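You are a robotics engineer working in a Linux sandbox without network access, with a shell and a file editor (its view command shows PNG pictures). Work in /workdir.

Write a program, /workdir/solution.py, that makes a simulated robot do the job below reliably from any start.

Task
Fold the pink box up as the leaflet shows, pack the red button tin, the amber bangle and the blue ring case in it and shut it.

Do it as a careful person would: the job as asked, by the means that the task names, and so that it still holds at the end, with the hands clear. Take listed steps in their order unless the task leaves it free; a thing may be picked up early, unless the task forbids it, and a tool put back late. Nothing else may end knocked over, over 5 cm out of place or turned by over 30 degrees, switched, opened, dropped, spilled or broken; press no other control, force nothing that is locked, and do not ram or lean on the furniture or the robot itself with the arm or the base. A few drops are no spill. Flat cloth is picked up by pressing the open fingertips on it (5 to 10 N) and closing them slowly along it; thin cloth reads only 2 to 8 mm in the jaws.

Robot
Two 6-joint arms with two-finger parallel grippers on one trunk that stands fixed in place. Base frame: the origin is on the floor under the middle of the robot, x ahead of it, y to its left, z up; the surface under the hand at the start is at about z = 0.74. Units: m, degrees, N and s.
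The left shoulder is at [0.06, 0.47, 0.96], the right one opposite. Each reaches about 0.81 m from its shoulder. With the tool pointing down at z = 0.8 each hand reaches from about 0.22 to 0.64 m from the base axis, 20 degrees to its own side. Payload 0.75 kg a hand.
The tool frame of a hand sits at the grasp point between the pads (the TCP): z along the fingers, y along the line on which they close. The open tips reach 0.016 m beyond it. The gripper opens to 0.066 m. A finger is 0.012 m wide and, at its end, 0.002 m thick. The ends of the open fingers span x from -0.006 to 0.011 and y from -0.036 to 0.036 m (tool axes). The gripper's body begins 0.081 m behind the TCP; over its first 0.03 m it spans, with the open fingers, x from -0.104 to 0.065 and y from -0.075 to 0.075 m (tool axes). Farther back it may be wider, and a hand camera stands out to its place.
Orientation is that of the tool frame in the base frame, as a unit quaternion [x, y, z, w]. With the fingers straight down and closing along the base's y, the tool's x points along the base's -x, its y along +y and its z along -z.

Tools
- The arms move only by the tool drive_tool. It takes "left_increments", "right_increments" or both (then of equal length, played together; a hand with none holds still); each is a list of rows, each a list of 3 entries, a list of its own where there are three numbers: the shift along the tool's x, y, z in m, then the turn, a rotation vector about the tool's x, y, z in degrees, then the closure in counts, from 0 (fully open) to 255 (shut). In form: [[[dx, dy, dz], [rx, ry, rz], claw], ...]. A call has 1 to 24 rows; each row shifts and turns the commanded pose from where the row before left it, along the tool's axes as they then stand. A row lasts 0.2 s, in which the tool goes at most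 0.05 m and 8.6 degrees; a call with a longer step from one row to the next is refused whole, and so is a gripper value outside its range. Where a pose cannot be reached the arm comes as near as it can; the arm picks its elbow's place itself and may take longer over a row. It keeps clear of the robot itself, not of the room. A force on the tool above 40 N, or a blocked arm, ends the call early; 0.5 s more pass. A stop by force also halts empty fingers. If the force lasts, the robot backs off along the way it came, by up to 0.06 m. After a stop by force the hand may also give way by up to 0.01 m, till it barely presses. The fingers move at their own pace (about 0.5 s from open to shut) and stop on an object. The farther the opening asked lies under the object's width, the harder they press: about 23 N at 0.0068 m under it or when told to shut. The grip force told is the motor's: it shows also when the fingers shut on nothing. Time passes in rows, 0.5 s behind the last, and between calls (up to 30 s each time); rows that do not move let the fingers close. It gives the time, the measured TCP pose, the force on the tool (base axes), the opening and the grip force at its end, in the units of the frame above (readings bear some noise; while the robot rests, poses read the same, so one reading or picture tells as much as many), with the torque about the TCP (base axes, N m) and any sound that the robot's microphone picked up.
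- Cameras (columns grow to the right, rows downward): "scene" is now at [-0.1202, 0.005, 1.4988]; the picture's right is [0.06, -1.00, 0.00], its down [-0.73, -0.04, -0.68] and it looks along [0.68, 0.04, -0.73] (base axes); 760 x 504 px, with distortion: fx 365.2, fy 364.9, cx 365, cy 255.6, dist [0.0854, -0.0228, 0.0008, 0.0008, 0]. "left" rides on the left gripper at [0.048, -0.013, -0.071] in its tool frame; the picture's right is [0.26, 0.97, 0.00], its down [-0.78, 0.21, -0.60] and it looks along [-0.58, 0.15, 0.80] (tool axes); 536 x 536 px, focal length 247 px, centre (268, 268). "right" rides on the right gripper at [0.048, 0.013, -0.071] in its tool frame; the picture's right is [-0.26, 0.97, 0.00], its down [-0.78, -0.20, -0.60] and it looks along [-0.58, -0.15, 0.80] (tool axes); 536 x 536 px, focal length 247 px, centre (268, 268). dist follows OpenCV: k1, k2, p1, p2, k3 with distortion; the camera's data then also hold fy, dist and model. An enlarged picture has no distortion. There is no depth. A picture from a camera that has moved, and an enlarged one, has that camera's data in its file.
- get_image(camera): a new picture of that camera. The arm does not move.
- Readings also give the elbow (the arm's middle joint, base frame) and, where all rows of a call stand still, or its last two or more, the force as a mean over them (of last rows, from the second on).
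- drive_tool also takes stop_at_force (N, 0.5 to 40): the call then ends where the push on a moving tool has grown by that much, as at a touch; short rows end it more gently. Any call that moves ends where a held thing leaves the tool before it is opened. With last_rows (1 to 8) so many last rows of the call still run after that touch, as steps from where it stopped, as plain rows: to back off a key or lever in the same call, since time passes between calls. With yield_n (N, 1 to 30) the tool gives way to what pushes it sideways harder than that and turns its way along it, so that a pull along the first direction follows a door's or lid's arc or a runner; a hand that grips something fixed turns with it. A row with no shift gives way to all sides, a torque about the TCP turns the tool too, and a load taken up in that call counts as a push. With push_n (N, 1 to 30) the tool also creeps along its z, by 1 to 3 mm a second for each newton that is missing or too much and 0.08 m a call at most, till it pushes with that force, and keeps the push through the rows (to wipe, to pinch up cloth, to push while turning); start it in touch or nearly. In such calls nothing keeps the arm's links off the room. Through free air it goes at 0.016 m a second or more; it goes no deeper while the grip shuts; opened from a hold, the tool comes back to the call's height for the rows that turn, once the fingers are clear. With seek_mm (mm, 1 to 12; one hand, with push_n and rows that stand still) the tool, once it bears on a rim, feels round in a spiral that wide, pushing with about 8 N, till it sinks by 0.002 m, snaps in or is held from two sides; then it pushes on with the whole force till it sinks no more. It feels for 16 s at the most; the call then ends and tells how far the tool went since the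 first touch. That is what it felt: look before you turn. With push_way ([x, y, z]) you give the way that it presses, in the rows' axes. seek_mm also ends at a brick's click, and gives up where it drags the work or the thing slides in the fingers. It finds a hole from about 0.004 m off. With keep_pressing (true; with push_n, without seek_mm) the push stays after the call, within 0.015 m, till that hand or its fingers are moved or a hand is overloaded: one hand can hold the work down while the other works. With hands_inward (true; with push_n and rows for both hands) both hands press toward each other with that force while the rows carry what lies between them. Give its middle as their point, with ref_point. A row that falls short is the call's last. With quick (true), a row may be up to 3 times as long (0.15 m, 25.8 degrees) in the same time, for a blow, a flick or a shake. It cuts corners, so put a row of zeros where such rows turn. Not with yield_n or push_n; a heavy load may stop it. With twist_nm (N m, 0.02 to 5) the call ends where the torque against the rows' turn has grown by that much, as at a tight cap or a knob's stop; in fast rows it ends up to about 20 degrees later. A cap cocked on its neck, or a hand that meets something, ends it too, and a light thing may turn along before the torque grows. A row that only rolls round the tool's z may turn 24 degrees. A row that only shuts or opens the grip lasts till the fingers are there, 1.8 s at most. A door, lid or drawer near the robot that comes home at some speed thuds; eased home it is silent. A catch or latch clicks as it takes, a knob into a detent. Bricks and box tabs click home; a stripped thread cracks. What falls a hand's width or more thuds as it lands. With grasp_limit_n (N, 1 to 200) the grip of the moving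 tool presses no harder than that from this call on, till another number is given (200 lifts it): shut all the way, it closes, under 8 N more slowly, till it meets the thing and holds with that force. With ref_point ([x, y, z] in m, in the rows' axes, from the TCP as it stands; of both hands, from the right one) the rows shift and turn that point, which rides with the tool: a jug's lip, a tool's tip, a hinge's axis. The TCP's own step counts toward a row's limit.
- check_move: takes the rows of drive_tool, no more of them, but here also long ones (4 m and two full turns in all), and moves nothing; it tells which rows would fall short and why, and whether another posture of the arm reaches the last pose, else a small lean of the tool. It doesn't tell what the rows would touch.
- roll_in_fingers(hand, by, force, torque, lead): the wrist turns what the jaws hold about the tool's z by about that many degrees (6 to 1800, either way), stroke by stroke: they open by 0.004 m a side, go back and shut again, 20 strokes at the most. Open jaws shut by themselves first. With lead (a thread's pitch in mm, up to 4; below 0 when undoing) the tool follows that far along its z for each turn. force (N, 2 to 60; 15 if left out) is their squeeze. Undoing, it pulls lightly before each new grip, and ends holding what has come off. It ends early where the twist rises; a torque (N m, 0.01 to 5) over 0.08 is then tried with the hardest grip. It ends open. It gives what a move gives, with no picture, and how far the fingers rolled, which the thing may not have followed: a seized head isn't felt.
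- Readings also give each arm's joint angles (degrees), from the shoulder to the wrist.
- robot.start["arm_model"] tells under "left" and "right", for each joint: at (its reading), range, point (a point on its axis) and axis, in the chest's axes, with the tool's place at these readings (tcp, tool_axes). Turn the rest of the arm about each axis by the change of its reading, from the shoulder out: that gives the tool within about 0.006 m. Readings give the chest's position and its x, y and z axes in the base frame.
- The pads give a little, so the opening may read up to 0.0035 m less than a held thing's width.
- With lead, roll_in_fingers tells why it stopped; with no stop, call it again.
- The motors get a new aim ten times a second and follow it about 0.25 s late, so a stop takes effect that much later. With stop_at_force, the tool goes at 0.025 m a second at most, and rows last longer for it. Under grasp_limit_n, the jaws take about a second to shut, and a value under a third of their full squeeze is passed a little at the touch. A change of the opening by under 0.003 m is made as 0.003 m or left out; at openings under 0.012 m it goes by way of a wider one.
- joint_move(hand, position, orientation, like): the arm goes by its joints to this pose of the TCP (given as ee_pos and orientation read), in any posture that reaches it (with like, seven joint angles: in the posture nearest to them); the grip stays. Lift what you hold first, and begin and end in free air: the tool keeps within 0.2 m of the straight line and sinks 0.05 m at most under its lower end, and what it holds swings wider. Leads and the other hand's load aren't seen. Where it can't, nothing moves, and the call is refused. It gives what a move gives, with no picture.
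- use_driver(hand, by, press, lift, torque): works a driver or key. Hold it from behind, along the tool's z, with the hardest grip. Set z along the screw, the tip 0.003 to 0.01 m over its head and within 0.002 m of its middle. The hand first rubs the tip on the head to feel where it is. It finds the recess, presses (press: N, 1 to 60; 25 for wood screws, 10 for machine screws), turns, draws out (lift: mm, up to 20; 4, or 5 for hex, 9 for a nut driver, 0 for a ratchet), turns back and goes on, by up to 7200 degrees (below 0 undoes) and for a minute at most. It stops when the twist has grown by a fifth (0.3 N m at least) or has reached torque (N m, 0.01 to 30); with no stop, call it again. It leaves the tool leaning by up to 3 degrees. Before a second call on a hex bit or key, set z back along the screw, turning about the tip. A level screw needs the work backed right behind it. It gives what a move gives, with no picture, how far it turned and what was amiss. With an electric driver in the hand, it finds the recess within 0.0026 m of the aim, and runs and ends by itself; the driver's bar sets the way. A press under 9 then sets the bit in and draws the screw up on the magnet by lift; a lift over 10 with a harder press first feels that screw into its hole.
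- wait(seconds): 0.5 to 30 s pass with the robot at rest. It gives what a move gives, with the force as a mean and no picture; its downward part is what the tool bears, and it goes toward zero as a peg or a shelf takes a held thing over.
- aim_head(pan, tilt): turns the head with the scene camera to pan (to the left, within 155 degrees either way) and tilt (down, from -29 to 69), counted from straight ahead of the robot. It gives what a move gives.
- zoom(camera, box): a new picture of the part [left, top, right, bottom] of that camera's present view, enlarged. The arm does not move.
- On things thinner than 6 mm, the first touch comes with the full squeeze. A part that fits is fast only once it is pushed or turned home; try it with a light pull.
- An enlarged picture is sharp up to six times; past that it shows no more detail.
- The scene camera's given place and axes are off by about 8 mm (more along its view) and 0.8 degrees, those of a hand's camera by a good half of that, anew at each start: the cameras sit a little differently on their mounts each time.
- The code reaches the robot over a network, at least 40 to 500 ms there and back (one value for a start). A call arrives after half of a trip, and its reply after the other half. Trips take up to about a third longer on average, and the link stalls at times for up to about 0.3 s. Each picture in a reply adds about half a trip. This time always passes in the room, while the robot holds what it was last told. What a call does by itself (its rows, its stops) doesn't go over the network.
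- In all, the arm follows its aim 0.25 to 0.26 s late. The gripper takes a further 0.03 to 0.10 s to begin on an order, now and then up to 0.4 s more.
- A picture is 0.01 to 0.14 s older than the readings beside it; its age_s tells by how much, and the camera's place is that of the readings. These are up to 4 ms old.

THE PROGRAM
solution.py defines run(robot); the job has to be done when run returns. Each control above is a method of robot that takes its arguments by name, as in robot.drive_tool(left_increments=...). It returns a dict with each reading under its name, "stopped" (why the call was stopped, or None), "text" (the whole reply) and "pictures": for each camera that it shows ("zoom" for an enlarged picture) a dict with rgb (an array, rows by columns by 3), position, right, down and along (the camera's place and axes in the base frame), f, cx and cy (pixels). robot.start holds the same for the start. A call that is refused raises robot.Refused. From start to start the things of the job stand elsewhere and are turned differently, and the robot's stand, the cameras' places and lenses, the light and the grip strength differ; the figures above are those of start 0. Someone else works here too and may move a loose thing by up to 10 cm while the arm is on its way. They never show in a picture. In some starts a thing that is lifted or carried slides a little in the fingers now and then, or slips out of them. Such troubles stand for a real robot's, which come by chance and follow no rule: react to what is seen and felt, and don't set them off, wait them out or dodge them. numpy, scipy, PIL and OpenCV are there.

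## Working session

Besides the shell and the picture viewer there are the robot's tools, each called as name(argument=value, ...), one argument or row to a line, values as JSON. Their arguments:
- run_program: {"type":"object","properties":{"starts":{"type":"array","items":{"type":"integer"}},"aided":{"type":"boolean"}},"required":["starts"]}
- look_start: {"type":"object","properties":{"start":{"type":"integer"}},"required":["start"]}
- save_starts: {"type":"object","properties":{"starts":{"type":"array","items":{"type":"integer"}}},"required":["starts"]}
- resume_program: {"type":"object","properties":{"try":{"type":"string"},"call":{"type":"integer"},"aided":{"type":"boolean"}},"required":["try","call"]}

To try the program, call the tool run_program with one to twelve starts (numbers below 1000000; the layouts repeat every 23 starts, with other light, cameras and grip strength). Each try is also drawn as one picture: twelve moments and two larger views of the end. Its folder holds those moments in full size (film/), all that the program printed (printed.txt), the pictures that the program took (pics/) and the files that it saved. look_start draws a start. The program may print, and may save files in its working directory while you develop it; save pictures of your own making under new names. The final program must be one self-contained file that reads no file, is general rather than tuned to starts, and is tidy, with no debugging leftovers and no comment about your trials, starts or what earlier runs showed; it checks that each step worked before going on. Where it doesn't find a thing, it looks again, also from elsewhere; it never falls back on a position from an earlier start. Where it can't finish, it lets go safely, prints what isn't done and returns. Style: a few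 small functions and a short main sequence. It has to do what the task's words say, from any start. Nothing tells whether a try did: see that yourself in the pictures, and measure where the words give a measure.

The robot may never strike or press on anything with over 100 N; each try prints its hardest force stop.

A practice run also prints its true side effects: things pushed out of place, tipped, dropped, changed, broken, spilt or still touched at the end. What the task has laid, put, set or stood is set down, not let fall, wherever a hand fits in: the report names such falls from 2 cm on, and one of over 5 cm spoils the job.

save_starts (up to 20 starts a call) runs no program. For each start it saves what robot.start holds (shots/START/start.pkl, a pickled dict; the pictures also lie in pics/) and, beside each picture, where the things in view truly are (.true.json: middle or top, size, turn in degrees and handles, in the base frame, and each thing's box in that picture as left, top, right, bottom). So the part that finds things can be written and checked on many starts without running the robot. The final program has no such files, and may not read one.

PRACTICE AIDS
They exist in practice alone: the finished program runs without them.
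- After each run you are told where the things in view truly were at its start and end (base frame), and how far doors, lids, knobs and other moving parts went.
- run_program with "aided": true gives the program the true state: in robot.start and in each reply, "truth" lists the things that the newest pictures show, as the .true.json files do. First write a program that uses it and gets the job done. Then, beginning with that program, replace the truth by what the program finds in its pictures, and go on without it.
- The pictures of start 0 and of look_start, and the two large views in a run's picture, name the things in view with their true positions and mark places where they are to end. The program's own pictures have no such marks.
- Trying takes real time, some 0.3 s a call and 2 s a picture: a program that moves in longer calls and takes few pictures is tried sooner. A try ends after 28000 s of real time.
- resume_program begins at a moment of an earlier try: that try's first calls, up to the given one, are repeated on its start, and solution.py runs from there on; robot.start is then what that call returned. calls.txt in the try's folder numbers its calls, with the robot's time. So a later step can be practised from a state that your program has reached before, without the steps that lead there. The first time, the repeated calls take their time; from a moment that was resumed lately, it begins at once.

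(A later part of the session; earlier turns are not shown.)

View /workdir/pics/m.png

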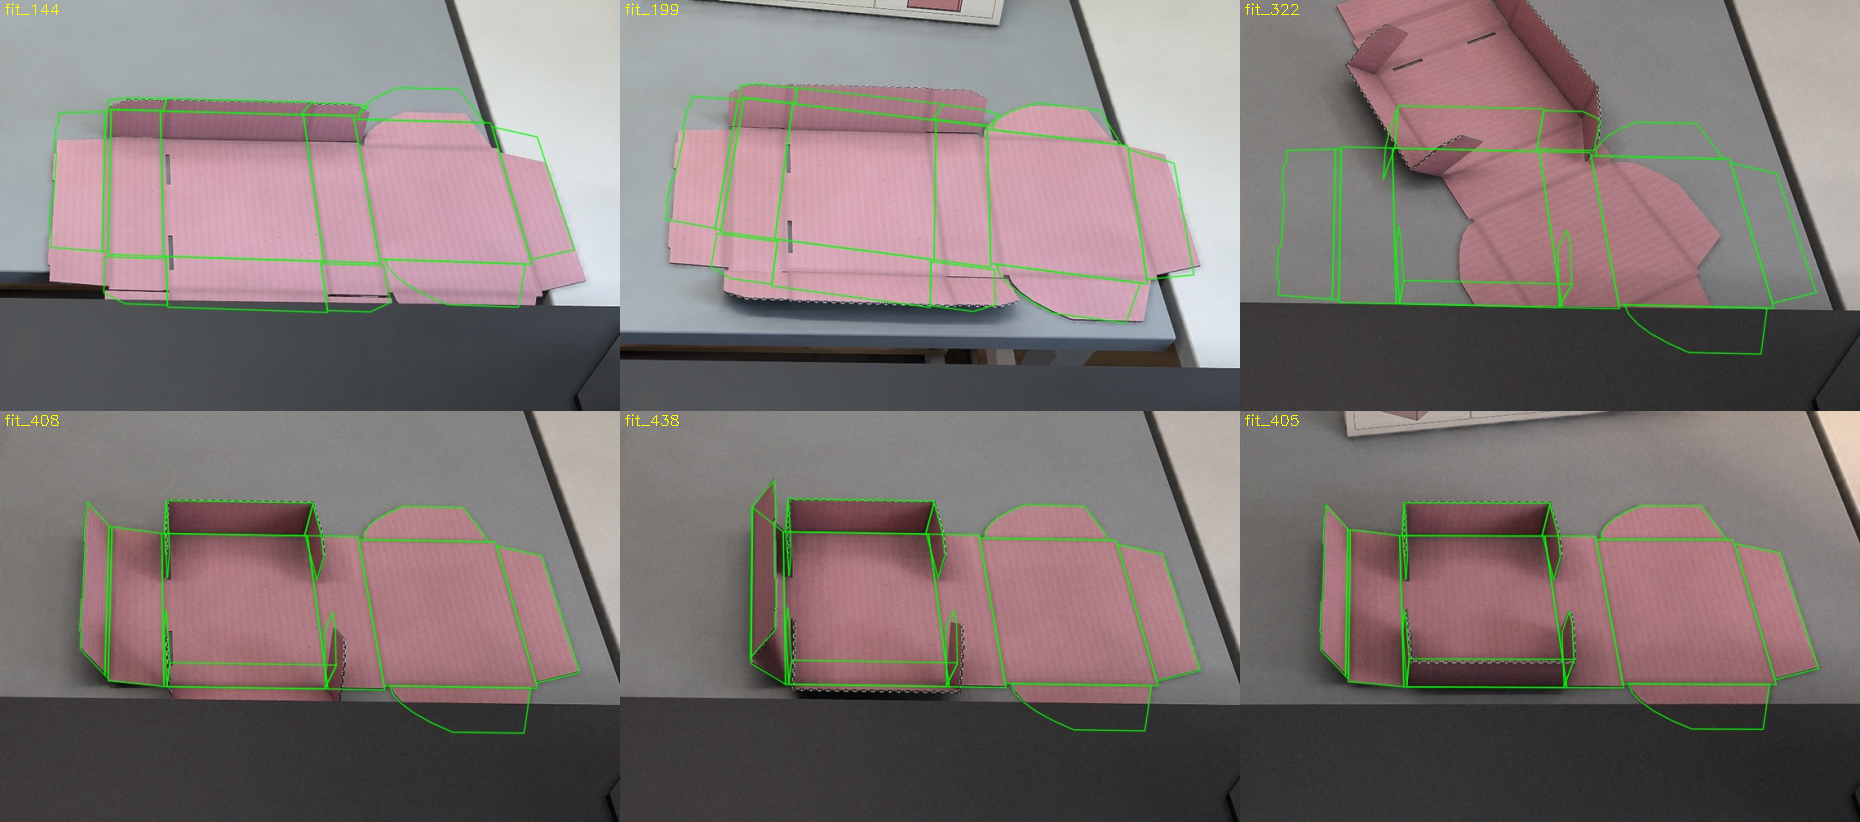

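```bash
cd /workdir; awk '{n=($1=="STOP"||$1=="TEXT")?$2:$1} n+0>=283 && n+0<=364' runs/093_start10/log.txt | cut -c1-150; grep -e 'hold    l' runs/09[3]*/log.txt runs/087*/log.txt | grep -v ' 5[0-9]\.[0-9]\]' | cut -c6-100 | head -26
```

```text
291 measured 345 0.95 0.000  at[ 333 -150    0]  box[-3 -2  1]-0 
   TEXT 293 left hand out of reach, approached as far as the arm can: row 1 (row 1: the arm would meet the robot's body; short by 0.01 m and 1.0 degre
293 hold    l [-58.4 164.7   9.8] F[ 1. -1.  1.] op0/21  box[-3 -2  1]-0 
297 gripped r [  91.1 -109.8   34.3] F[-1. -0.  2.] op2/15 far=90 box[-2 -1  2]-1 
299 turned  r [ 68.6 -41.3  35.8] F[-1. -1.  0.] op2/15 fBE=81 box[120  31   2]-69 
309 gripped r [98.1 92.2 17.4] F[-3. -1.  1.] op0/23 near=20 far=85 fBE=32 box[146 -26   2]-69 
311 turned  r [74.7 35.4 32.9] F[-2. -1.  1.] op0/22 near=44 box[132 -18   1]-63 
322 measured 60 0.48 0.325 <fBE -0/32> <fFE 76/-6> <far 70/85> at[ 311 -142    0]  box[153 -19   1]-64 
324 measured 314 0.87 0.023 <fBE 33/32> <fFE -5/-6> <far 85/85> at[ 467 -158  -64]  box[-3 -3  1]-0 
325 measured 318 0.87 0.023  at[ 467 -158  -64]  box[-3 -3  1]-0 
339 measured 326 0.97 0.023  at[ 335 -151   -1]  box[-3 -1  1]-0 
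341 hold    l [-60.5 168.6   1.2] F[ 2. -3. 13.] op0/22  box[-3 -1  1]-0 
344 gripped r [  69.4 -104.    35.4] F[ 1. -0.  1.] op2/15  box[-3 -1  1]-0 
346 turned  r [ 69.4 -41.8  35.4] F[-2. -4. -0.] op2/15 fBE=150 box[-4 -1  2]-0 
353 gripped r [ 92.  107.8  33. ] F[-1.  0.  3.] op2/15 fBE=85 box[-3 -1  1]-0 
355 turned  r [69.3 42.2 34.8] F[-2. -3. -0.] op2/15 fFE=149 box[-3 -1  3]-0 
364 measured 327 0.96 0.024 <fBE 86/85> <fFE 92/85> <far 86/86> at[ 335 -151   -1] fFE=85 far=86 box[-4 -1  2]-0 
093_start0/log.txt:295 hold    l [ 56.8 169.    1. ] F[-1.  0. 14.] op0/18  box[ 3 -2  1]0 
093_start0/log.txt:333 hold    l [-61.7 171.    1. ] F[-1.  4. 15.] op0/18  box[ 2 -1  1]-0 
093_start10/log.txt:255 hold    l [ 56.7 170.7   1. ] F[-2.  3. 18.] op0/20  box[-3 -2  1]-1 
093_start10/log.txt:293 hold    l [-58.4 164.7   9.8] F[ 1. -1.  1.] op0/21  box[-3 -2  1]-0 
093_start10/log.txt:341 hold    l [-60.5 168.6   1.2] F[ 2. -3. 13.] op0/22  box[-3 -1  1]-0 
093_start11/log.txt:261 hold    l [ 56.8 170.2   0.6] F[-1.  3. 17.] op0/26  box[-6 -5  1]-1 
093_start11/log.txt:303 hold    l [-59.4 170.1   0.5] F[ 3. -2. 10.] op0/26  box[-7 -4  1]-1 
093_start11/log.txt:723 hold    l [-0.9 74.8 53. ] F[-2.  3. 20.] op0/26  box[-6 -4  1]-1 
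093_start5/log.txt:294 hold    l [ 56.9 168.7   2.1] F[-4.  2. 14.] op0/25  box[-3  0  1]1 
093_start5/log.txt:338 hold    l [-60.3 171.3   0.9] F[-1.  3. 15.] op0/26  box[-4  0  1]0 
093_start6/log.txt:350 hold    l [ 56.2 169.5   0.1] F[ 0. -1. 15.] op0/26  box[ 2 -3  1]-1 
093_start6/log.txt:387 hold    l [-63.  170.9  -0.7] F[-0.  2. 13.] op0/25  box[ 2 -3  1]-1 
093_start7/log.txt:306 hold    l [ 57.7 169.4   1.9] F[-1. -0. 15.] op0/25  box[-8 -5  1]-1 
093_start7/log.txt:343 hold    l [-59.8 171.3   1.3] F[ 1. -0.  5.] op0/26  box[-8 -5  1]-0 
093_start8/log.txt:329 hold    l [ 57.3 169.8   1.6] F[-0.  0. 14.] op0/26  box[-1 -3  1]-1 
093_start8/log.txt:365 hold    l [-61.3 171.3   0.1] F[ 1.  0. 12.] op0/26  box[-1 -2  1]-1 
093_start9/log.txt:294 hold    l [ 57.9 169.9   1.8] F[-1.  2. 15.] op0/19  box[1 1 1]-0 
093_start9/log.txt:331 hold    l [-60.1 170.6   1.1] F[ 1.  2. 13.] op0/19  box[1 1 1]0 
087_start1/log.txt:322 hold    l [ 57.5 169.1   2.2] F[ 1. -0. 14.] op0/26  box[-1 -1  1]-0 
087_start1/log.txt:360 hold    l [-61.7 172.4   0.7] F[-0. -1.  3.] op0/26  box[-1 -1  1]-0 
087_start1/log.txt:829 hold    l [ 0.7 71.1 55. ] F[-2.  2. 20.] op0/24  box[0 0 1]-0 
087_start2/log.txt:324 hold    l [ 56.7 168.1   0.8] F[-2.  1. 16.] op0/21  box[-5  2  1]0 
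087_start2/log.txt:361 hold    l [-59.6 171.3   1.4] F[1. 1. 7.] op0/22  box[-5  1  1]0 
087_start3/log.txt:295 hold    l [ 57.5 171.3   0.6] F[-2.  1. 14.] op0/25  box[ 2 -5  1]-0 
087_start3/log.txt:332 hold    l [-60.7 169.2   0.6] F[ 1.  1. 12.] op0/26  box[ 2 -5  1]-1 
087_start4/log.txt:313 hold    l [ 56.7 170.1   1.4] F[-2.  1. 15.] op0/18  box[0 0 1]0 
```

```bash
cd /workdir && wc -l src/* dev/* && cat src/a_geometry.py src/b_vision.py
```

```text
    264 src/a_geometry.py
    227 src/b_vision.py
     78 src/c_belief.py
    272 src/d_rig.py
    286 src/e_fold.py
    120 src/f_front.py
    117 src/g_lid.py
    143 src/h_things.py
     46 src/i_main.py
      4 dev/brief.sh
     17 dev/c5.pkl
     54 dev/debug.py
     26 dev/env.py
     37 dev/fitgeo.py
     28 dev/geo.py
     19 dev/kin.py
      3 dev/last.sh
      5 dev/m.sh
      2 dev/mk.sh
     17 dev/mont.py
      0 dev/old
      4 dev/part.sh
     19 dev/rect.py
     10 dev/refit.py
    634 dev/state.pkl
    909 dev/state_front.pkl
      6 dev/sub.py
      3 dev/sum.sh
     15 dev/t1.py
     12 dev/t10.py
      9 dev/t11.py
      9 dev/t12.py
      3 dev/t13.py
      7 dev/t14.py
     48 dev/t2.py
     12 dev/t3.py
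      9 dev/t4.py
     19 dev/t5.py
     12 dev/t6.py
     11 dev/t7.py
     13 dev/t8.py
     17 dev/t9.py
     22 dev/trial.py
   3568 totalwc: dev/old: Is a directory
```

```bash
cd /workdir && cat src/c_belief.py src/d_rig.py
```

```text
# ---------------------------------------------------------------- what the robot believes


class Belief:
    """A Kalman filter over the arms' and cameras' errors, the box's pose and its fold angles."""

    JOINTS = {"left": slice(0, 6), "right": slice(6, 12)}
    SHIFT = {"left": slice(12, 15), "right": slice(15, 18)}
    CAMERA = {"left": slice(18, 24), "right": slice(24, 30), "scene": slice(30, 36)}
    BOX, FOLDS = slice(36, 39), slice(39, 39 + len(CREASES))

    def __init__(self):
        arm, mount = np.radians([1, 1, 1.3, 3.5, 1.5, 3.5]), mm(0.7, 0.7, 0.7, 5, 5, 5)
        self.P = np.diag(np.r_[arm, arm, [0.001] * 6, mount, mount, mm(6, 6, 12, 14, 14, 14),
                               0.04, 0.04, 0.1, [0.002] * len(CREASES)] ** 2)
        self.x = np.zeros(len(self.P))
        self.mount = {}

    def box(self, x=None):
        return standing((self.x if x is None else x)[self.BOX])

    @property
    def angles(self):
        return dict(zip(CREASES, np.degrees(self.x[self.FOLDS])))

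    def expect(self, name, degrees, doubt):
        """Start afresh on a fold angle."""
        i = self.FOLDS.start + CREASES.index(name)
        self.P[i], self.P[:, i] = 0, 0
        self.x[i], self.P[i, i] = np.radians(degrees), np.radians(doubt) ** 2

    @property
    def place(self):
        return self.x[self.BOX].copy()

    def trust_scene(self):
        """From now on take the scene camera's pose as known."""
        self.P[self.CAMERA["scene"]], self.P[:, self.CAMERA["scene"]] = 0, 0

    def doubt_box(self, metres):
        self.P[self.BOX, self.BOX] += np.diag(np.array([metres, metres, 6 * metres]) ** 2)

    def tool(self, hand, q, x=None):
        """Where the tool is when its joints read so."""
        x = self.x if x is None else x
        p, R = chain(hand, q + np.degrees(x[self.JOINTS[hand]]))[2]
        return p + x[self.SHIFT[hand]], R

    def joints(self, hand, pose, like):
        """What the joints read when the tool is truly at a pose."""
        q = joints_for(hand, (pose[0] - self.x[self.SHIFT[hand]], pose[1]), like)[0]
        return q - np.degrees(self.x[self.JOINTS[hand]])

    def camera(self, name, picture, q=None, x=None):
        """The true pose of the camera that took a picture."""
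        x = self.x if x is None else x
        pose = picture.pose if name == "scene" else comp(self.tool(name, q, x), self.mount[name])
        return nudge(pose, x[self.CAMERA[name]])

    def view(self, name, picture, q=None, x=None):
        """The same in the box frame."""
        return comp(inv(self.box(x)), self.camera(name, picture, q, x))

    def update(self, name, picture, q=None, reaches=(30, 20, 12, 8, 5, 3, 3), least=40):
        """Take in a picture of the box; tells how many edge points agree with the result."""
        now, steps = self.view(name, picture, q), np.eye(len(self.x))
        G = np.stack([change(now, self.view(name, picture, q, self.x + 1e-4 * d)) / 1e-4 for d in steps], 1)
        G = np.vstack([G, steps[self.FOLDS]])
        slack = mm(0.5, 0.5, 0.5, 1, 1, 1) if name == "scene" else mm(0.8, 0.8, 0.8, 4, 4, 4)
        before = G @ self.P @ G.T + np.diag(np.r_[slack, [0.003] * len(CREASES)] ** 2)
        y, after, agree = fit_card(picture, now, self.angles, before, reaches)
        if agree >= least:
            gain = self.P @ G.T @ np.linalg.inv(before)
            self.x = self.x + gain @ y
            self.P = self.P - gain @ (before - after) @ gain.T
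        return agree


# ---------------------------------------------------------------- driving the robot


class Trouble(Exception):
    """A step did not work."""


def read_pose(readings, hand):
    return np.array(readings[hand + "_ee_pos"], float), Rotation.from_quat(readings[hand + "_orientation"]).as_matrix()


def between(A, B, t):
    return A[0] + t * (B[0] - A[0]), A[1] @ expm(t * logm(A[1].T @ B[1]))


def rows_through(way):
    """The way, a list of poses with their openings, cut into steps that a row may take."""
    rows = way[:1]
    for (last, _), (pose, opening) in zip(way, way[1:]):
        d = change(last, pose)
        n = int(np.ceil(max(np.linalg.norm(d[:3]) / 0.049, np.degrees(np.linalg.norm(d[3:])) / 8.5, 1e-9)))
        rows += [(between(last, pose, i / n), opening) for i in range(1, n + 1)]
    for i in range(len(rows) - 2, 0, -1):
        if abs(rows[i][1] - rows[i + 1][1]) < 0.0033:  # the gripper makes no smaller steps
            rows[i] = rows[i][0], rows[i + 1][1]
    return rows


def row(last, pose, opening):
    d = change(last, pose)
    return [d[:3].tolist(), np.degrees(d[3:]).tolist(), int(round(255 * (1 - np.clip(opening / OPEN, 0, 1))))]


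class Arm:
    """What one arm was last asked for: a true pose, a push and the tool's point that gives it."""

    def __init__(self, pose):
        self.pose, self.push, self.point, self.command = pose, np.zeros(3), TIP, pose
        self.q, self.drag, self.trim, self.opening = None, np.zeros(6), np.zeros(6), OPEN
        self.lost = False


class Rig:
    """The robot, driven in true poses of the base frame."""

    def __init__(self, robot):
        self.robot, self.readings, self.belief, self.clicks = robot, dict(robot.start), Belief(), 0
        self.scene = Picture(robot.start["pictures"]["scene"])
        self.arms = {hand: Arm(read_pose(self.readings, hand)) for hand in HANDS}
        for hand, arm in self.arms.items():
            picture = Picture(robot.start["pictures"][hand])
            self.belief.mount[hand] = find_mount(picture, comp(inv(arm.pose), picture.pose))
            self.anchor(hand)

    def call(self, control, **arguments):
        reply = getattr(self.robot, control)(**arguments)
        self.readings.update(reply)
        self.clicks += str(reply.get("heard")).count("click")
        return reply

    def joints(self, hand):
        told = np.delete(np.array(self.readings[hand + "_joint angles"], float), 2)
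        return joints_for(hand, read_pose(self.readings, hand), told)[0]

    def tool(self, hand):
        return self.belief.tool(hand, self.joints(hand))

    def force(self, hand):
        return np.array(self.readings[hand + "_force"], float)

    def opening(self, hand):
        return self.readings[hand + "_opening"]

    def restart(self, hand, command):
        arm = self.arms[hand]
        arm.command, arm.pose, arm.q = command, self.tool(hand), self.joints(hand)
        arm.push, arm.drag, arm.trim, arm.lost = np.zeros(3), np.zeros(6), np.zeros(6), False

    def anchor(self, hand):
        """Send the arm to where it is, so that its commanded pose is known."""
        p, R = read_pose(self.readings, hand)
        self.call("joint_move", hand=hand, position=p.tolist(), orientation=Rotation.from_matrix(R).as_quat().tolist())
        self.restart(hand, (p, R))

    def command(self, hand, pose, push, point):
        """The pose to command so that the tool comes to a true pose and its point pushes with that force."""
        arm = self.arms[hand]
        q = self.belief.joints(hand, pose, arm.q)
        axes, points, tool = chain(hand, q)
        levers = np.cross(axes, put(tool, point) - points)
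        q = q + np.degrees(levers @ push / STIFFNESS)
        arm.drag = np.clip(arm.drag + (q - arm.q) / 0.08, -1, 1)
        arm.trim = arm.trim * np.exp(-abs(q - arm.q) / 10)
        arm.q, arm.pose, arm.push, arm.point = q, pose, push, point
        load = np.clip(1 + push[2] / 20, 0.3, 1)
        friction = np.array([0.1, -1.6 * levers[1, 2] * load, 0.42 * load, 0.15, 0.18, 0.18])
        return chain(hand, q + arm.drag * friction + SAG * levers[:, 2] + arm.trim)[2]

    def plan(self, hand, poses, push=(0, 0, 0), point=TIP, step=0.025, turn=7.0, openings=None):
        """The commands through these poses; `push` is one force to end with, or one for each pose."""
        arm, way = self.arms[hand], []
        for i, (pose, force) in enumerate(zip(poses, np.broadcast_to(np.array(push, float), (len(poses), 3)))):
            pose = pose[0] + max(TABLE - 0.004 - put(pose, TIP)[2], 0) * Z, pose[1]
            start, before, d = arm.pose, arm.push, change(arm.pose, pose)
            width, wider = arm.opening, 0 if openings is None else openings[i] - arm.opening
            n = int(np.ceil(max(np.linalg.norm(d[:3]) / step, np.degrees(np.linalg.norm(d[3:])) / turn,
                                np.linalg.norm(force - before) / 4, abs(wider) / 0.0036, 1e-9)))
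            way += [(self.command(hand, between(start, pose, t), before + t * (force - before), point),
                     width + (t - 1 / n) * wider) for t in np.arange(1, n + 1) / n]
            arm.opening += wider
        return way

    def drive(self, ways, rest=1, **options):
        """Play each hand's commands and rest for some rows; tells whether a held thing stayed in the fingers."""
        ways = {hand: [(self.arms[hand].command, None)] + way for hand, way in ways.items()}
        ways = {hand: rows_through(way + [(way[-1][0], self.arms[hand].opening)] * rest) for hand, way in ways.items()}
        count = max(map(len, ways.values()))
        for hand, way in ways.items():
            way += [(way[-1][0], self.arms[hand].opening)] * (count - len(way))
        for i in range(0, count - 1, 24):
            rows = {hand + "_increments": [row(last, *now) for (last, _), now in zip(way[i:i + 24], way[i + 1:])]
                    for hand, way in ways.items()}
            reply = self.call("drive_tool", **options, **rows)
            if reply["stopped"]:
                for hand in HANDS:
                    self.restart(hand, read_pose(reply, hand))
                    self.arms[hand].lost = True
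                if "left the tool" in reply["stopped"]:
                    return False
                raise Trouble("an arm met something")
            for hand in ways:
                self.arms[hand].lost |= hand + " hand out of reach" in reply["text"]
        for hand, way in ways.items():
            self.arms[hand].command = way[-1][0]
        return True

    def move(self, hand, poses, opening=None, push=(0, 0, 0), point=TIP, step=0.025, turn=7.0, openings=None,
             **options):
        if opening is not None:
            self.arms[hand].opening = opening
        return self.drive({hand: self.plan(hand, poses, push, point, step, turn, openings)}, **options)

    def grip(self, hand, opening, **options):
        return self.move(hand, [], opening, **options)

    def shift(self, hand, by, opening=None, **options):
        p, R = self.arms[hand].pose
        return self.move(hand, [(p + by, R)], opening, **options)

    def travel(self, hand, pose, opening=None, height=0.11):
        """Rise, swing over by the joints and come down to a pose."""
        def raised(pose):
            return pose[0] + max(0, TABLE + height - put(pose, TIP)[2]) * Z, pose[1]

        arm = self.arms[hand]
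        if arm.lost:
            self.move(hand, [raised(arm.pose)])
            self.anchor(hand)
        start, end = raised(arm.pose), raised(pose)
        a, b = joints_for(hand, start, arm.q)[0], joints_for(hand, end)[0]
        way = [chain(hand, a + t * (b - a))[2] for t in np.linspace(0, 1, int(abs(b - a).max() / 7) + 2)]
        way = [(between(start, end, t)[0], R) for t, (_, R) in zip(np.linspace(0, 1, len(way)), way)]
        return self.move(hand, way + [pose], opening, step=0.04, turn=8.0, rest=2)

    def park(self, hand):
        pose = np.array([0.27, 0.36 if hand == "left" else -0.44, 1.0]), aim(0, 0, 90)
        if np.linalg.norm(change(self.arms[hand].pose, pose)) > 0.001:
            self.travel(hand, pose, OPEN)

    def withdraw(self):
        """Let go of everything and take both hands away."""
        for _ in range(3):
            with suppress(Trouble, self.robot.Refused):
                for hand, arm in self.arms.items():
                    if arm.pose[0][2] < TABLE + 0.2:
                        self.move(hand, [self.tool(hand)], rest=0)
                        self.grip(hand, min(self.opening(hand) + 0.012, OPEN), grasp_limit_n=200, rest=3)
                        self.shift(hand, -0.07 * arm.pose[1][:, 2])
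                for hand in HANDS:
                    self.park(hand)
                return

    def settle(self, hand, poses, within=0.0008, point=TIP, **options):
        """Go through poses in free air and take out what the soft joints leave at the last."""
        arm = self.arms[hand]
        self.move(hand, poses, rest=2, **options)
        for _ in range(3):
            if np.linalg.norm(put(arm.pose, point) - put(self.tool(hand), point)) < within:
                break
            arm.trim, arm.q = arm.trim + np.clip(0.7 * (arm.q - self.joints(hand)), -0.5, 0.5), self.joints(hand)
            self.move(hand, [arm.pose])

    def at(self, point, axes, of=TIP):
        """The tool pose that puts its point `of` on a point of the box frame, with axes given in that frame."""
        return comp(self.belief.box(), (np.asarray(point, float) - axes @ of, axes))

    def where(self, hand, point=TIP):
        """A point of the tool in the box frame."""
        return put(comp(inv(self.belief.box()), self.tool(hand)), point)

    def say(self, *a, **k):
        pass

    def picture(self, camera):
        return Picture(self.call("get_image", camera=camera)["pictures"][camera])

    def close_up(self, points):
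        """An enlarged scene picture that holds these points."""
        p = self.scene.project(self.belief.camera("scene", self.scene), np.asarray(points))
        size = np.array(self.scene.light.shape[::-1], float)
        half = size * np.clip((np.ptp(p, axis=0) / size).max() * 1.15, 1 / 6, 0.99) / 2
        middle = np.clip((p.min(0) + p.max(0)) / 2, half, size - half)
        return Picture(self.call("zoom", camera="scene", box=[*(middle - half), *(middle + half)])["pictures"]["zoom"])

    def wide_view(self):
        return self.close_up(PLAN[::25, ::25].reshape(-1, 3))

    def look(self, hand):
        """Update the belief from a hand camera's picture of the box."""
        return self.belief.update(hand, self.picture(hand), self.joints(hand), (50, 40, 30, 20, 12, 8, 5, 3, 3))

    def measure(self, folds, strays=0.04):
        """Fit the box, and the folds given with their ranges, to a scene picture; tells whether it matches."""
        belief = self.belief
        swept = np.vstack([card_points({**belief.angles, **{name: ends[i] for name, ends in folds.items()}}) for i in (0, 1)])
        picture = self.close_up(put(belief.box(), swept))
        belief.doubt_box(0.01)
        for step, doubt, joint in ((6, 6, True), (2, 2, False)):
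            for name in folds:
                choices = {fold: np.arange(folds[fold][0], folds[fold][1] + 1, step)
                           for fold in folds if fold == name or joint and fold == PANELS[name][0]}
                for fold, angle in find_folds(picture, belief.view("scene", picture), belief.angles, choices).items():
                    belief.expect(fold, angle, doubt)
            agree = belief.update("scene", picture, reaches=(40, 30, 20, 12, 8, 5, 3, 3))
        seen, stray = card_match(picture, belief.view("scene", picture), belief.angles)
        self.say(f"measured {agree} {seen:.2f} {stray:.3f}", picture=picture)
        return agree >= 60 and seen > 0.5 and stray < strays

    def search(self, folds, spread=45):
        """Look for the box all over the table, with the doubtful folds at the ends and the middle of their ranges."""
        def found(guess):
            return find_card(picture, belief.camera("scene", picture), {**belief.angles, **guess}, belief.place, spread)

        belief, picture = self.belief, self.wide_view()
        belief.x[Belief.BOX] = found({})[1:]
        guess = max(({name: np.interp(t, (0, 2), ends) for name, ends in folds.items()} for t in range(3)), key=found)
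        belief.x[Belief.BOX] = found(guess)[1:]
        for name, angle in guess.items():
            belief.expect(name, angle, 10)

    def survey(self, folds=None):
        """With both hands out of the way, see where the box is and how some of its folds stand."""
        for hand in HANDS:
            self.park(hand)
        for strays in (0.04, 0.09, 0.15):
            if self.measure(folds or {}, strays):
                return self.belief.angles
            self.search(folds or {})
        raise Trouble("the box is not to be seen as it should be")

    def until(self, done, action, failure, tries=3):
        """Do something, again if need be, until a check shows that it is done."""
        for left in range(tries, -1, -1):
            try:
                if done():
                    return
                if left:
                    action()
            except (Trouble, self.robot.Refused) as trouble:
                self.say(f"TROUBLE {trouble}")
                self.withdraw()
        raise Trouble(failure)
```

```bash
cd /workdir && cat src/a_geometry.py
```

```text
"""Fold the pink mailer box, pack the three things in it and shut it."""
from contextlib import suppress
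from itertools import product
from typing import NamedTuple

import cv2
import numpy as np
from scipy.optimize import least_squares
from scipy.spatial import cKDTree
from scipy.spatial.transform import Rotation

# ---------------------------------------------------------------- geometry
# A pose is a pair (position, rotation matrix).

X, Y, Z = np.eye(3)
TABLE = 0.74
HANDS = ("left", "right")
OTHER = {"left": "right", "right": "left"}


def unit(v):
    v = np.asarray(v, float)
    return v / np.linalg.norm(v)


def expm(w):
    return cv2.Rodrigues(np.array(w, float))[0]


def logm(R):
    return Rotation.from_matrix(R).as_rotvec()


def rot(axis, degrees):
    return expm(unit(axis) * np.radians(degrees))


def comp(A, B):
    return A[0] + A[1] @ B[0], A[1] @ B[1]


def inv(A):
    return -A[1].T @ A[0], A[1].T


def put(A, points):
    return np.asarray(points, float) @ A[1].T + A[0]


def nudge(A, x):
    """The pose shifted and turned by x along its own axes."""
    return comp(A, (x[:3], expm(x[3:6])))


def change(A, B):
    p, R = comp(inv(A), B)
    return np.r_[p, logm(R)]


def frame(z, y):
    z = unit(z)
    y = unit(np.asarray(y, float) - z * np.dot(y, z))
    return np.column_stack([np.cross(y, z), y, z])


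def aim(lean, toward, closing):
    """Tool axes: leaning `lean` degrees, tips toward the azimuth `toward`; upright, y lies at the azimuth `closing`."""
    return rot(rot(Z, toward) @ -Y, lean) @ frame(-Z, rot(Z, closing) @ X)


def mm(*values):
    return np.array(values, float) / 1000


# ---------------------------------------------------------------- the arms

UPPER, FORE, WRIST = 0.3058, 0.3, 0.1998
LOW = np.array([-175, -104, 2, -125, 10, -175])
HIGH = np.array([175, 70, 178, 125, 126, 175])
STIFFNESS = np.array([63, 270, 220, 25, 45, 10])
SAG = np.array([0, 2.15, 1.85, 2.6, 0, 0])
TOOL_AXES = np.array([[0, 0, 1.0], [0, 1, 0], [-1, 0, 0]])
OPEN = 0.066


def shoulder(hand):
    return np.array([0.06, 0.47 if hand == "left" else -0.47, 0.96])


def chain(hand, q):
    """The joints' axes, a point on each, and the tool's pose."""
    s = 1 if hand == "right" else -1
    links = (shoulder(hand), 0 * X, 0.0595 * X + 0.3 * Z, FORE * X, 0 * X, 0 * X)
    p, R, axes, points = np.zeros(3), np.eye(3), [], []
    for axis, link, angle in zip((s * Z, Y, Y, s * X, Y, s * X), links, q - np.array([0, 0, 90, 0, 0, 0])):
        p = p + R @ link
        axes.append(R @ axis)
        points.append(p)
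        R = R @ expm(axis * np.radians(angle))
    return np.array(axes), np.array(points), (p + WRIST * R[:, 0], R @ TOOL_AXES)


def joints_for(hand, pose, like=None):
    """Elbow-up joint angles for a pose (nearest to `like`), and the reach that is left."""
    s = 1 if hand == "right" else -1
    w = pose[0] - WRIST * pose[1][:, 2] - shoulder(hand)
    heading, out, far = np.arctan2(w[1], w[0]), np.hypot(w[0], w[1]), np.linalg.norm(w)
    up = np.arctan2(w[2], out) + np.arccos(min(1, (UPPER**2 + far**2 - FORE**2) / (2 * UPPER * far)))
    fore = np.arctan2(w[2] - UPPER * np.sin(up), out - UPPER * np.cos(up))
    M = (expm(Z * heading) @ expm(-Y * fore)).T @ pose[1] @ TOOL_AXES.T
    q2 = 78.78 - np.degrees(up)
    options = []
    for k in (1, -1):
        wrist = np.degrees([s * np.arctan2(k * M[1, 0], -k * M[2, 0]), k * np.arccos(np.clip(M[0, 0], -1, 1)),
                            s * np.arctan2(k * M[0, 1], k * M[0, 2])])
        q = np.r_[s * np.degrees(heading), q2, 90 - np.degrees(fore) - q2, wrist]
        options.append(q if like is None else like + (q - like + 180) % 360 - 180)
    q = options[0] if like is None else min(options, key=lambda q: np.abs(q - like).sum())
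    return q, UPPER + FORE - far


def comfort(hand, poses):
    """How far the arm stays from the ends of its joints' ranges and of its reach along these poses, in degrees or mm."""
    q, spare = joints_for(hand, poses[0])[0], []
    for pose in poses:
        q, reach = joints_for(hand, pose, q)
        spare.append(min((q - LOW).min(), (HIGH - q).min(), 1000 * reach - 5))
    return min(spare)


def pad(side, opening=OPEN):
    """The end of one finger's gripping face, in the tool's frame."""
    return np.array([0.003, side * opening / 2, 0.016])


TIP = pad(0)


def finger(side, opening=OPEN, length=0.03):
    """The corners of a finger's wedge, from its end back."""
    return np.array([(x, side * y, 0.016 - b) for b in (0, length)
                     for x in (-0.0018 - 0.343 * b, 0.008 + 0.209 * b)
                     for y in (opening / 2 + 0.091 * b, opening / 2 + 0.0021 + 0.413 * b)])


def lowest(axes, opening=OPEN):
    """The lowest corner of the fingers' ends, in the tool's frame, when the tool has these axes."""
    corners = np.vstack([finger(side, opening)[:4] for side in (1, -1)])
    heights = corners @ axes[2]
    return corners[heights < heights.min() + 1e-4].mean(0)


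# ---------------------------------------------------------------- the blank
# Box frame: origin under the middle of the floor, y toward the front wall, x toward the far side.


def blank():
    """Each panel's parent, a point on its crease, its way out from there and its outline."""
    def strip(half):
        return half + [(-x, y) for x, y in half[::-1]]

    panels = {
        "floor": (None, (0, 0), (0, 0), strip([(86.3, -75.7), (86.3, 75.4)])),
        "front": ("floor", (0, 75.4), (0, 1), strip([(86.3, 75.4), (86.3, 127.9)])),
        "top": ("front", (0, 127.9), (0, 1), strip([(83.5, 127.9), (83.5, 133.8)])),
        "inner": ("top", (0, 133.8), (0, 1), strip([(83.3, 133.8), (80.4, 183.3), (65.6, 183.3), (62.2, 185.8),
                                                    (32.4, 185.8), (29.1, 183.3)])),
        "back": ("floor", (0, -75.7), (0, -1), strip([(86.3, -128.3), (86.3, -75.7)])),
        "lid": ("back", (0, -128.3), (0, -1), strip([(82.3, -270.5), (82.3, -128.3)])),
        "flap": ("lid", (0, -270.5), (0, -1), strip([(65.7, -314.3), (77.3, -270.5)])),
    }
    wall = [(86.3, -72.7), (138.2, -72.7), (138.2, 72.7), (86.3, 72.7)]
    ear = [(88.8, 72.7), (136.3, 72.7), (136.3, 111.4), (126.3, 131.3), (88.8, 131.3)]
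    wing = [(82.3, -264.2), (126.6, -246.7), (126.6, -182.7), (118.3, -166), (109.2, -151.7), (100.2, -141.7),
            (91.1, -135.5), (82.3, -133.7)]
    for s, side in ((1, "far"), (-1, "near")):
        panels[side] = ("floor", (s * 86.3, 0), (s, 0), [(s * x, y) for x, y in wall][::s])
        panels[side + " wing"] = ("lid", (s * 82.3, 0), (s, 0), [(s * x, y) for x, y in wing][::s])
        for e, end in ((1, " front ear"), (-1, " back ear")):
            panels[side + end] = (side, (0, e * 72.7), (0, e), [(s * x, e * y) for x, y in ear][::s * e])
    return {name: (parent, mm(*at, 0), np.array([*out, 0.0]), np.array([mm(*p, 0) for p in outline]))
            for name, (parent, at, out, outline) in panels.items()}


PANELS = blank()
CREASES = list(PANELS)[1:]


def panel_poses(angles):
    poses = {"floor": (0.001 * Z, np.eye(3))}
    for name in CREASES:
        parent, at, out, _ = PANELS[name]
        R = expm(np.array([out[1], -out[0], 0]) * np.radians(angles.get(name, 0)))
        poses[name] = comp(poses[parent], (at - R @ at, R))
    return poses


def rim(outline, gap=0.003):
    """Points along an outline, and its direction at each."""
    points, ways = [], []
    for a, b in zip(outline, np.roll(outline, -1, 0)):
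        n = int(np.linalg.norm(b - a) / gap)
        points += [a + (b - a) * (i + 0.5) / n for i in range(n)]
        ways += [unit(b - a)] * n
    return np.array(points), np.array(ways)


RIMS = {name: rim(panel[3]) for name, panel in PANELS.items()}


def cut_edge(name):
    """The points of a panel's rim that lie on no crease."""
    creases = [PANELS[other][1:3] for other in CREASES if name in (other, PANELS[other][0])]
    points = RIMS[name][0]
    return points[np.all([abs((points - at) @ out) > 1e-4 for at, out in creases], 0)]


CUTS = {name: cut_edge(name) for name in CREASES}


def card_points(angles):
    """Points along all the panels' rims, in the box frame."""
    return np.vstack([put(pose, RIMS[name][0]) for name, pose in panel_poses(angles).items()])


def hidden(eye, points, poses):
    """Which points lie behind a panel, seen from the eye."""
    behind = np.zeros(len(points), bool)
    for name, pose in poses.items():
        e, p, outline = put(inv(pose), eye), put(inv(pose), points), PANELS[name][3][:, :2]
        t = e[2] / (e[2] - p[:, 2:] + 1e-12)
        hit = e[:2] + t * (p[:, :2] - e[:2])
        behind |= ((t > 0) & (t < 0.996) & (hit > outline.min(0)) & (hit < outline.max(0))).all(1)
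    return behind


def standing(place):
    """The pose of something that stands on the table at (x, y, yaw)."""
    return np.array([place[0], place[1], TABLE]), expm(Z * place[2])


# ---------------------------------------------------------------- the things to pack


class Thing(NamedTuple):
    name: str
    hues: tuple
    colour: float  # its least saturation
    fringe: float  # thinner patches of its colour are the edges of other things
    corners: np.ndarray
    square: bool
    width: float  # between the jaws
    wide: float  # the opening that goes over it
    grip: np.ndarray  # where the fingertips go
    slot: np.ndarray  # its place in the box


def prism(radius, height, sides):
    return np.array([rot(Z, (i + 0.5) * 360 / sides) @ mm(radius, 0, z) for i in range(sides) for z in (0, height)])


THINGS = (Thing("amber bangle", (13, 38), 0.42, 0, prism(29, 18, 24), False, 0.004, 0.03, mm(0, 27, 6), mm(0, -32, 0)),
          Thing("red button tin", (-2, 13), 0.27, 0.012, prism(26, 19, 24), False, 0.052, OPEN, mm(0, 0, 6), mm(-43, 17, 0)),
          Thing("blue ring case", (208, 242), 0.27, 0.003, prism(31, 24, 4), True, 0.045, OPEN, mm(0, 0, 7), mm(43, 20, 0)))
```

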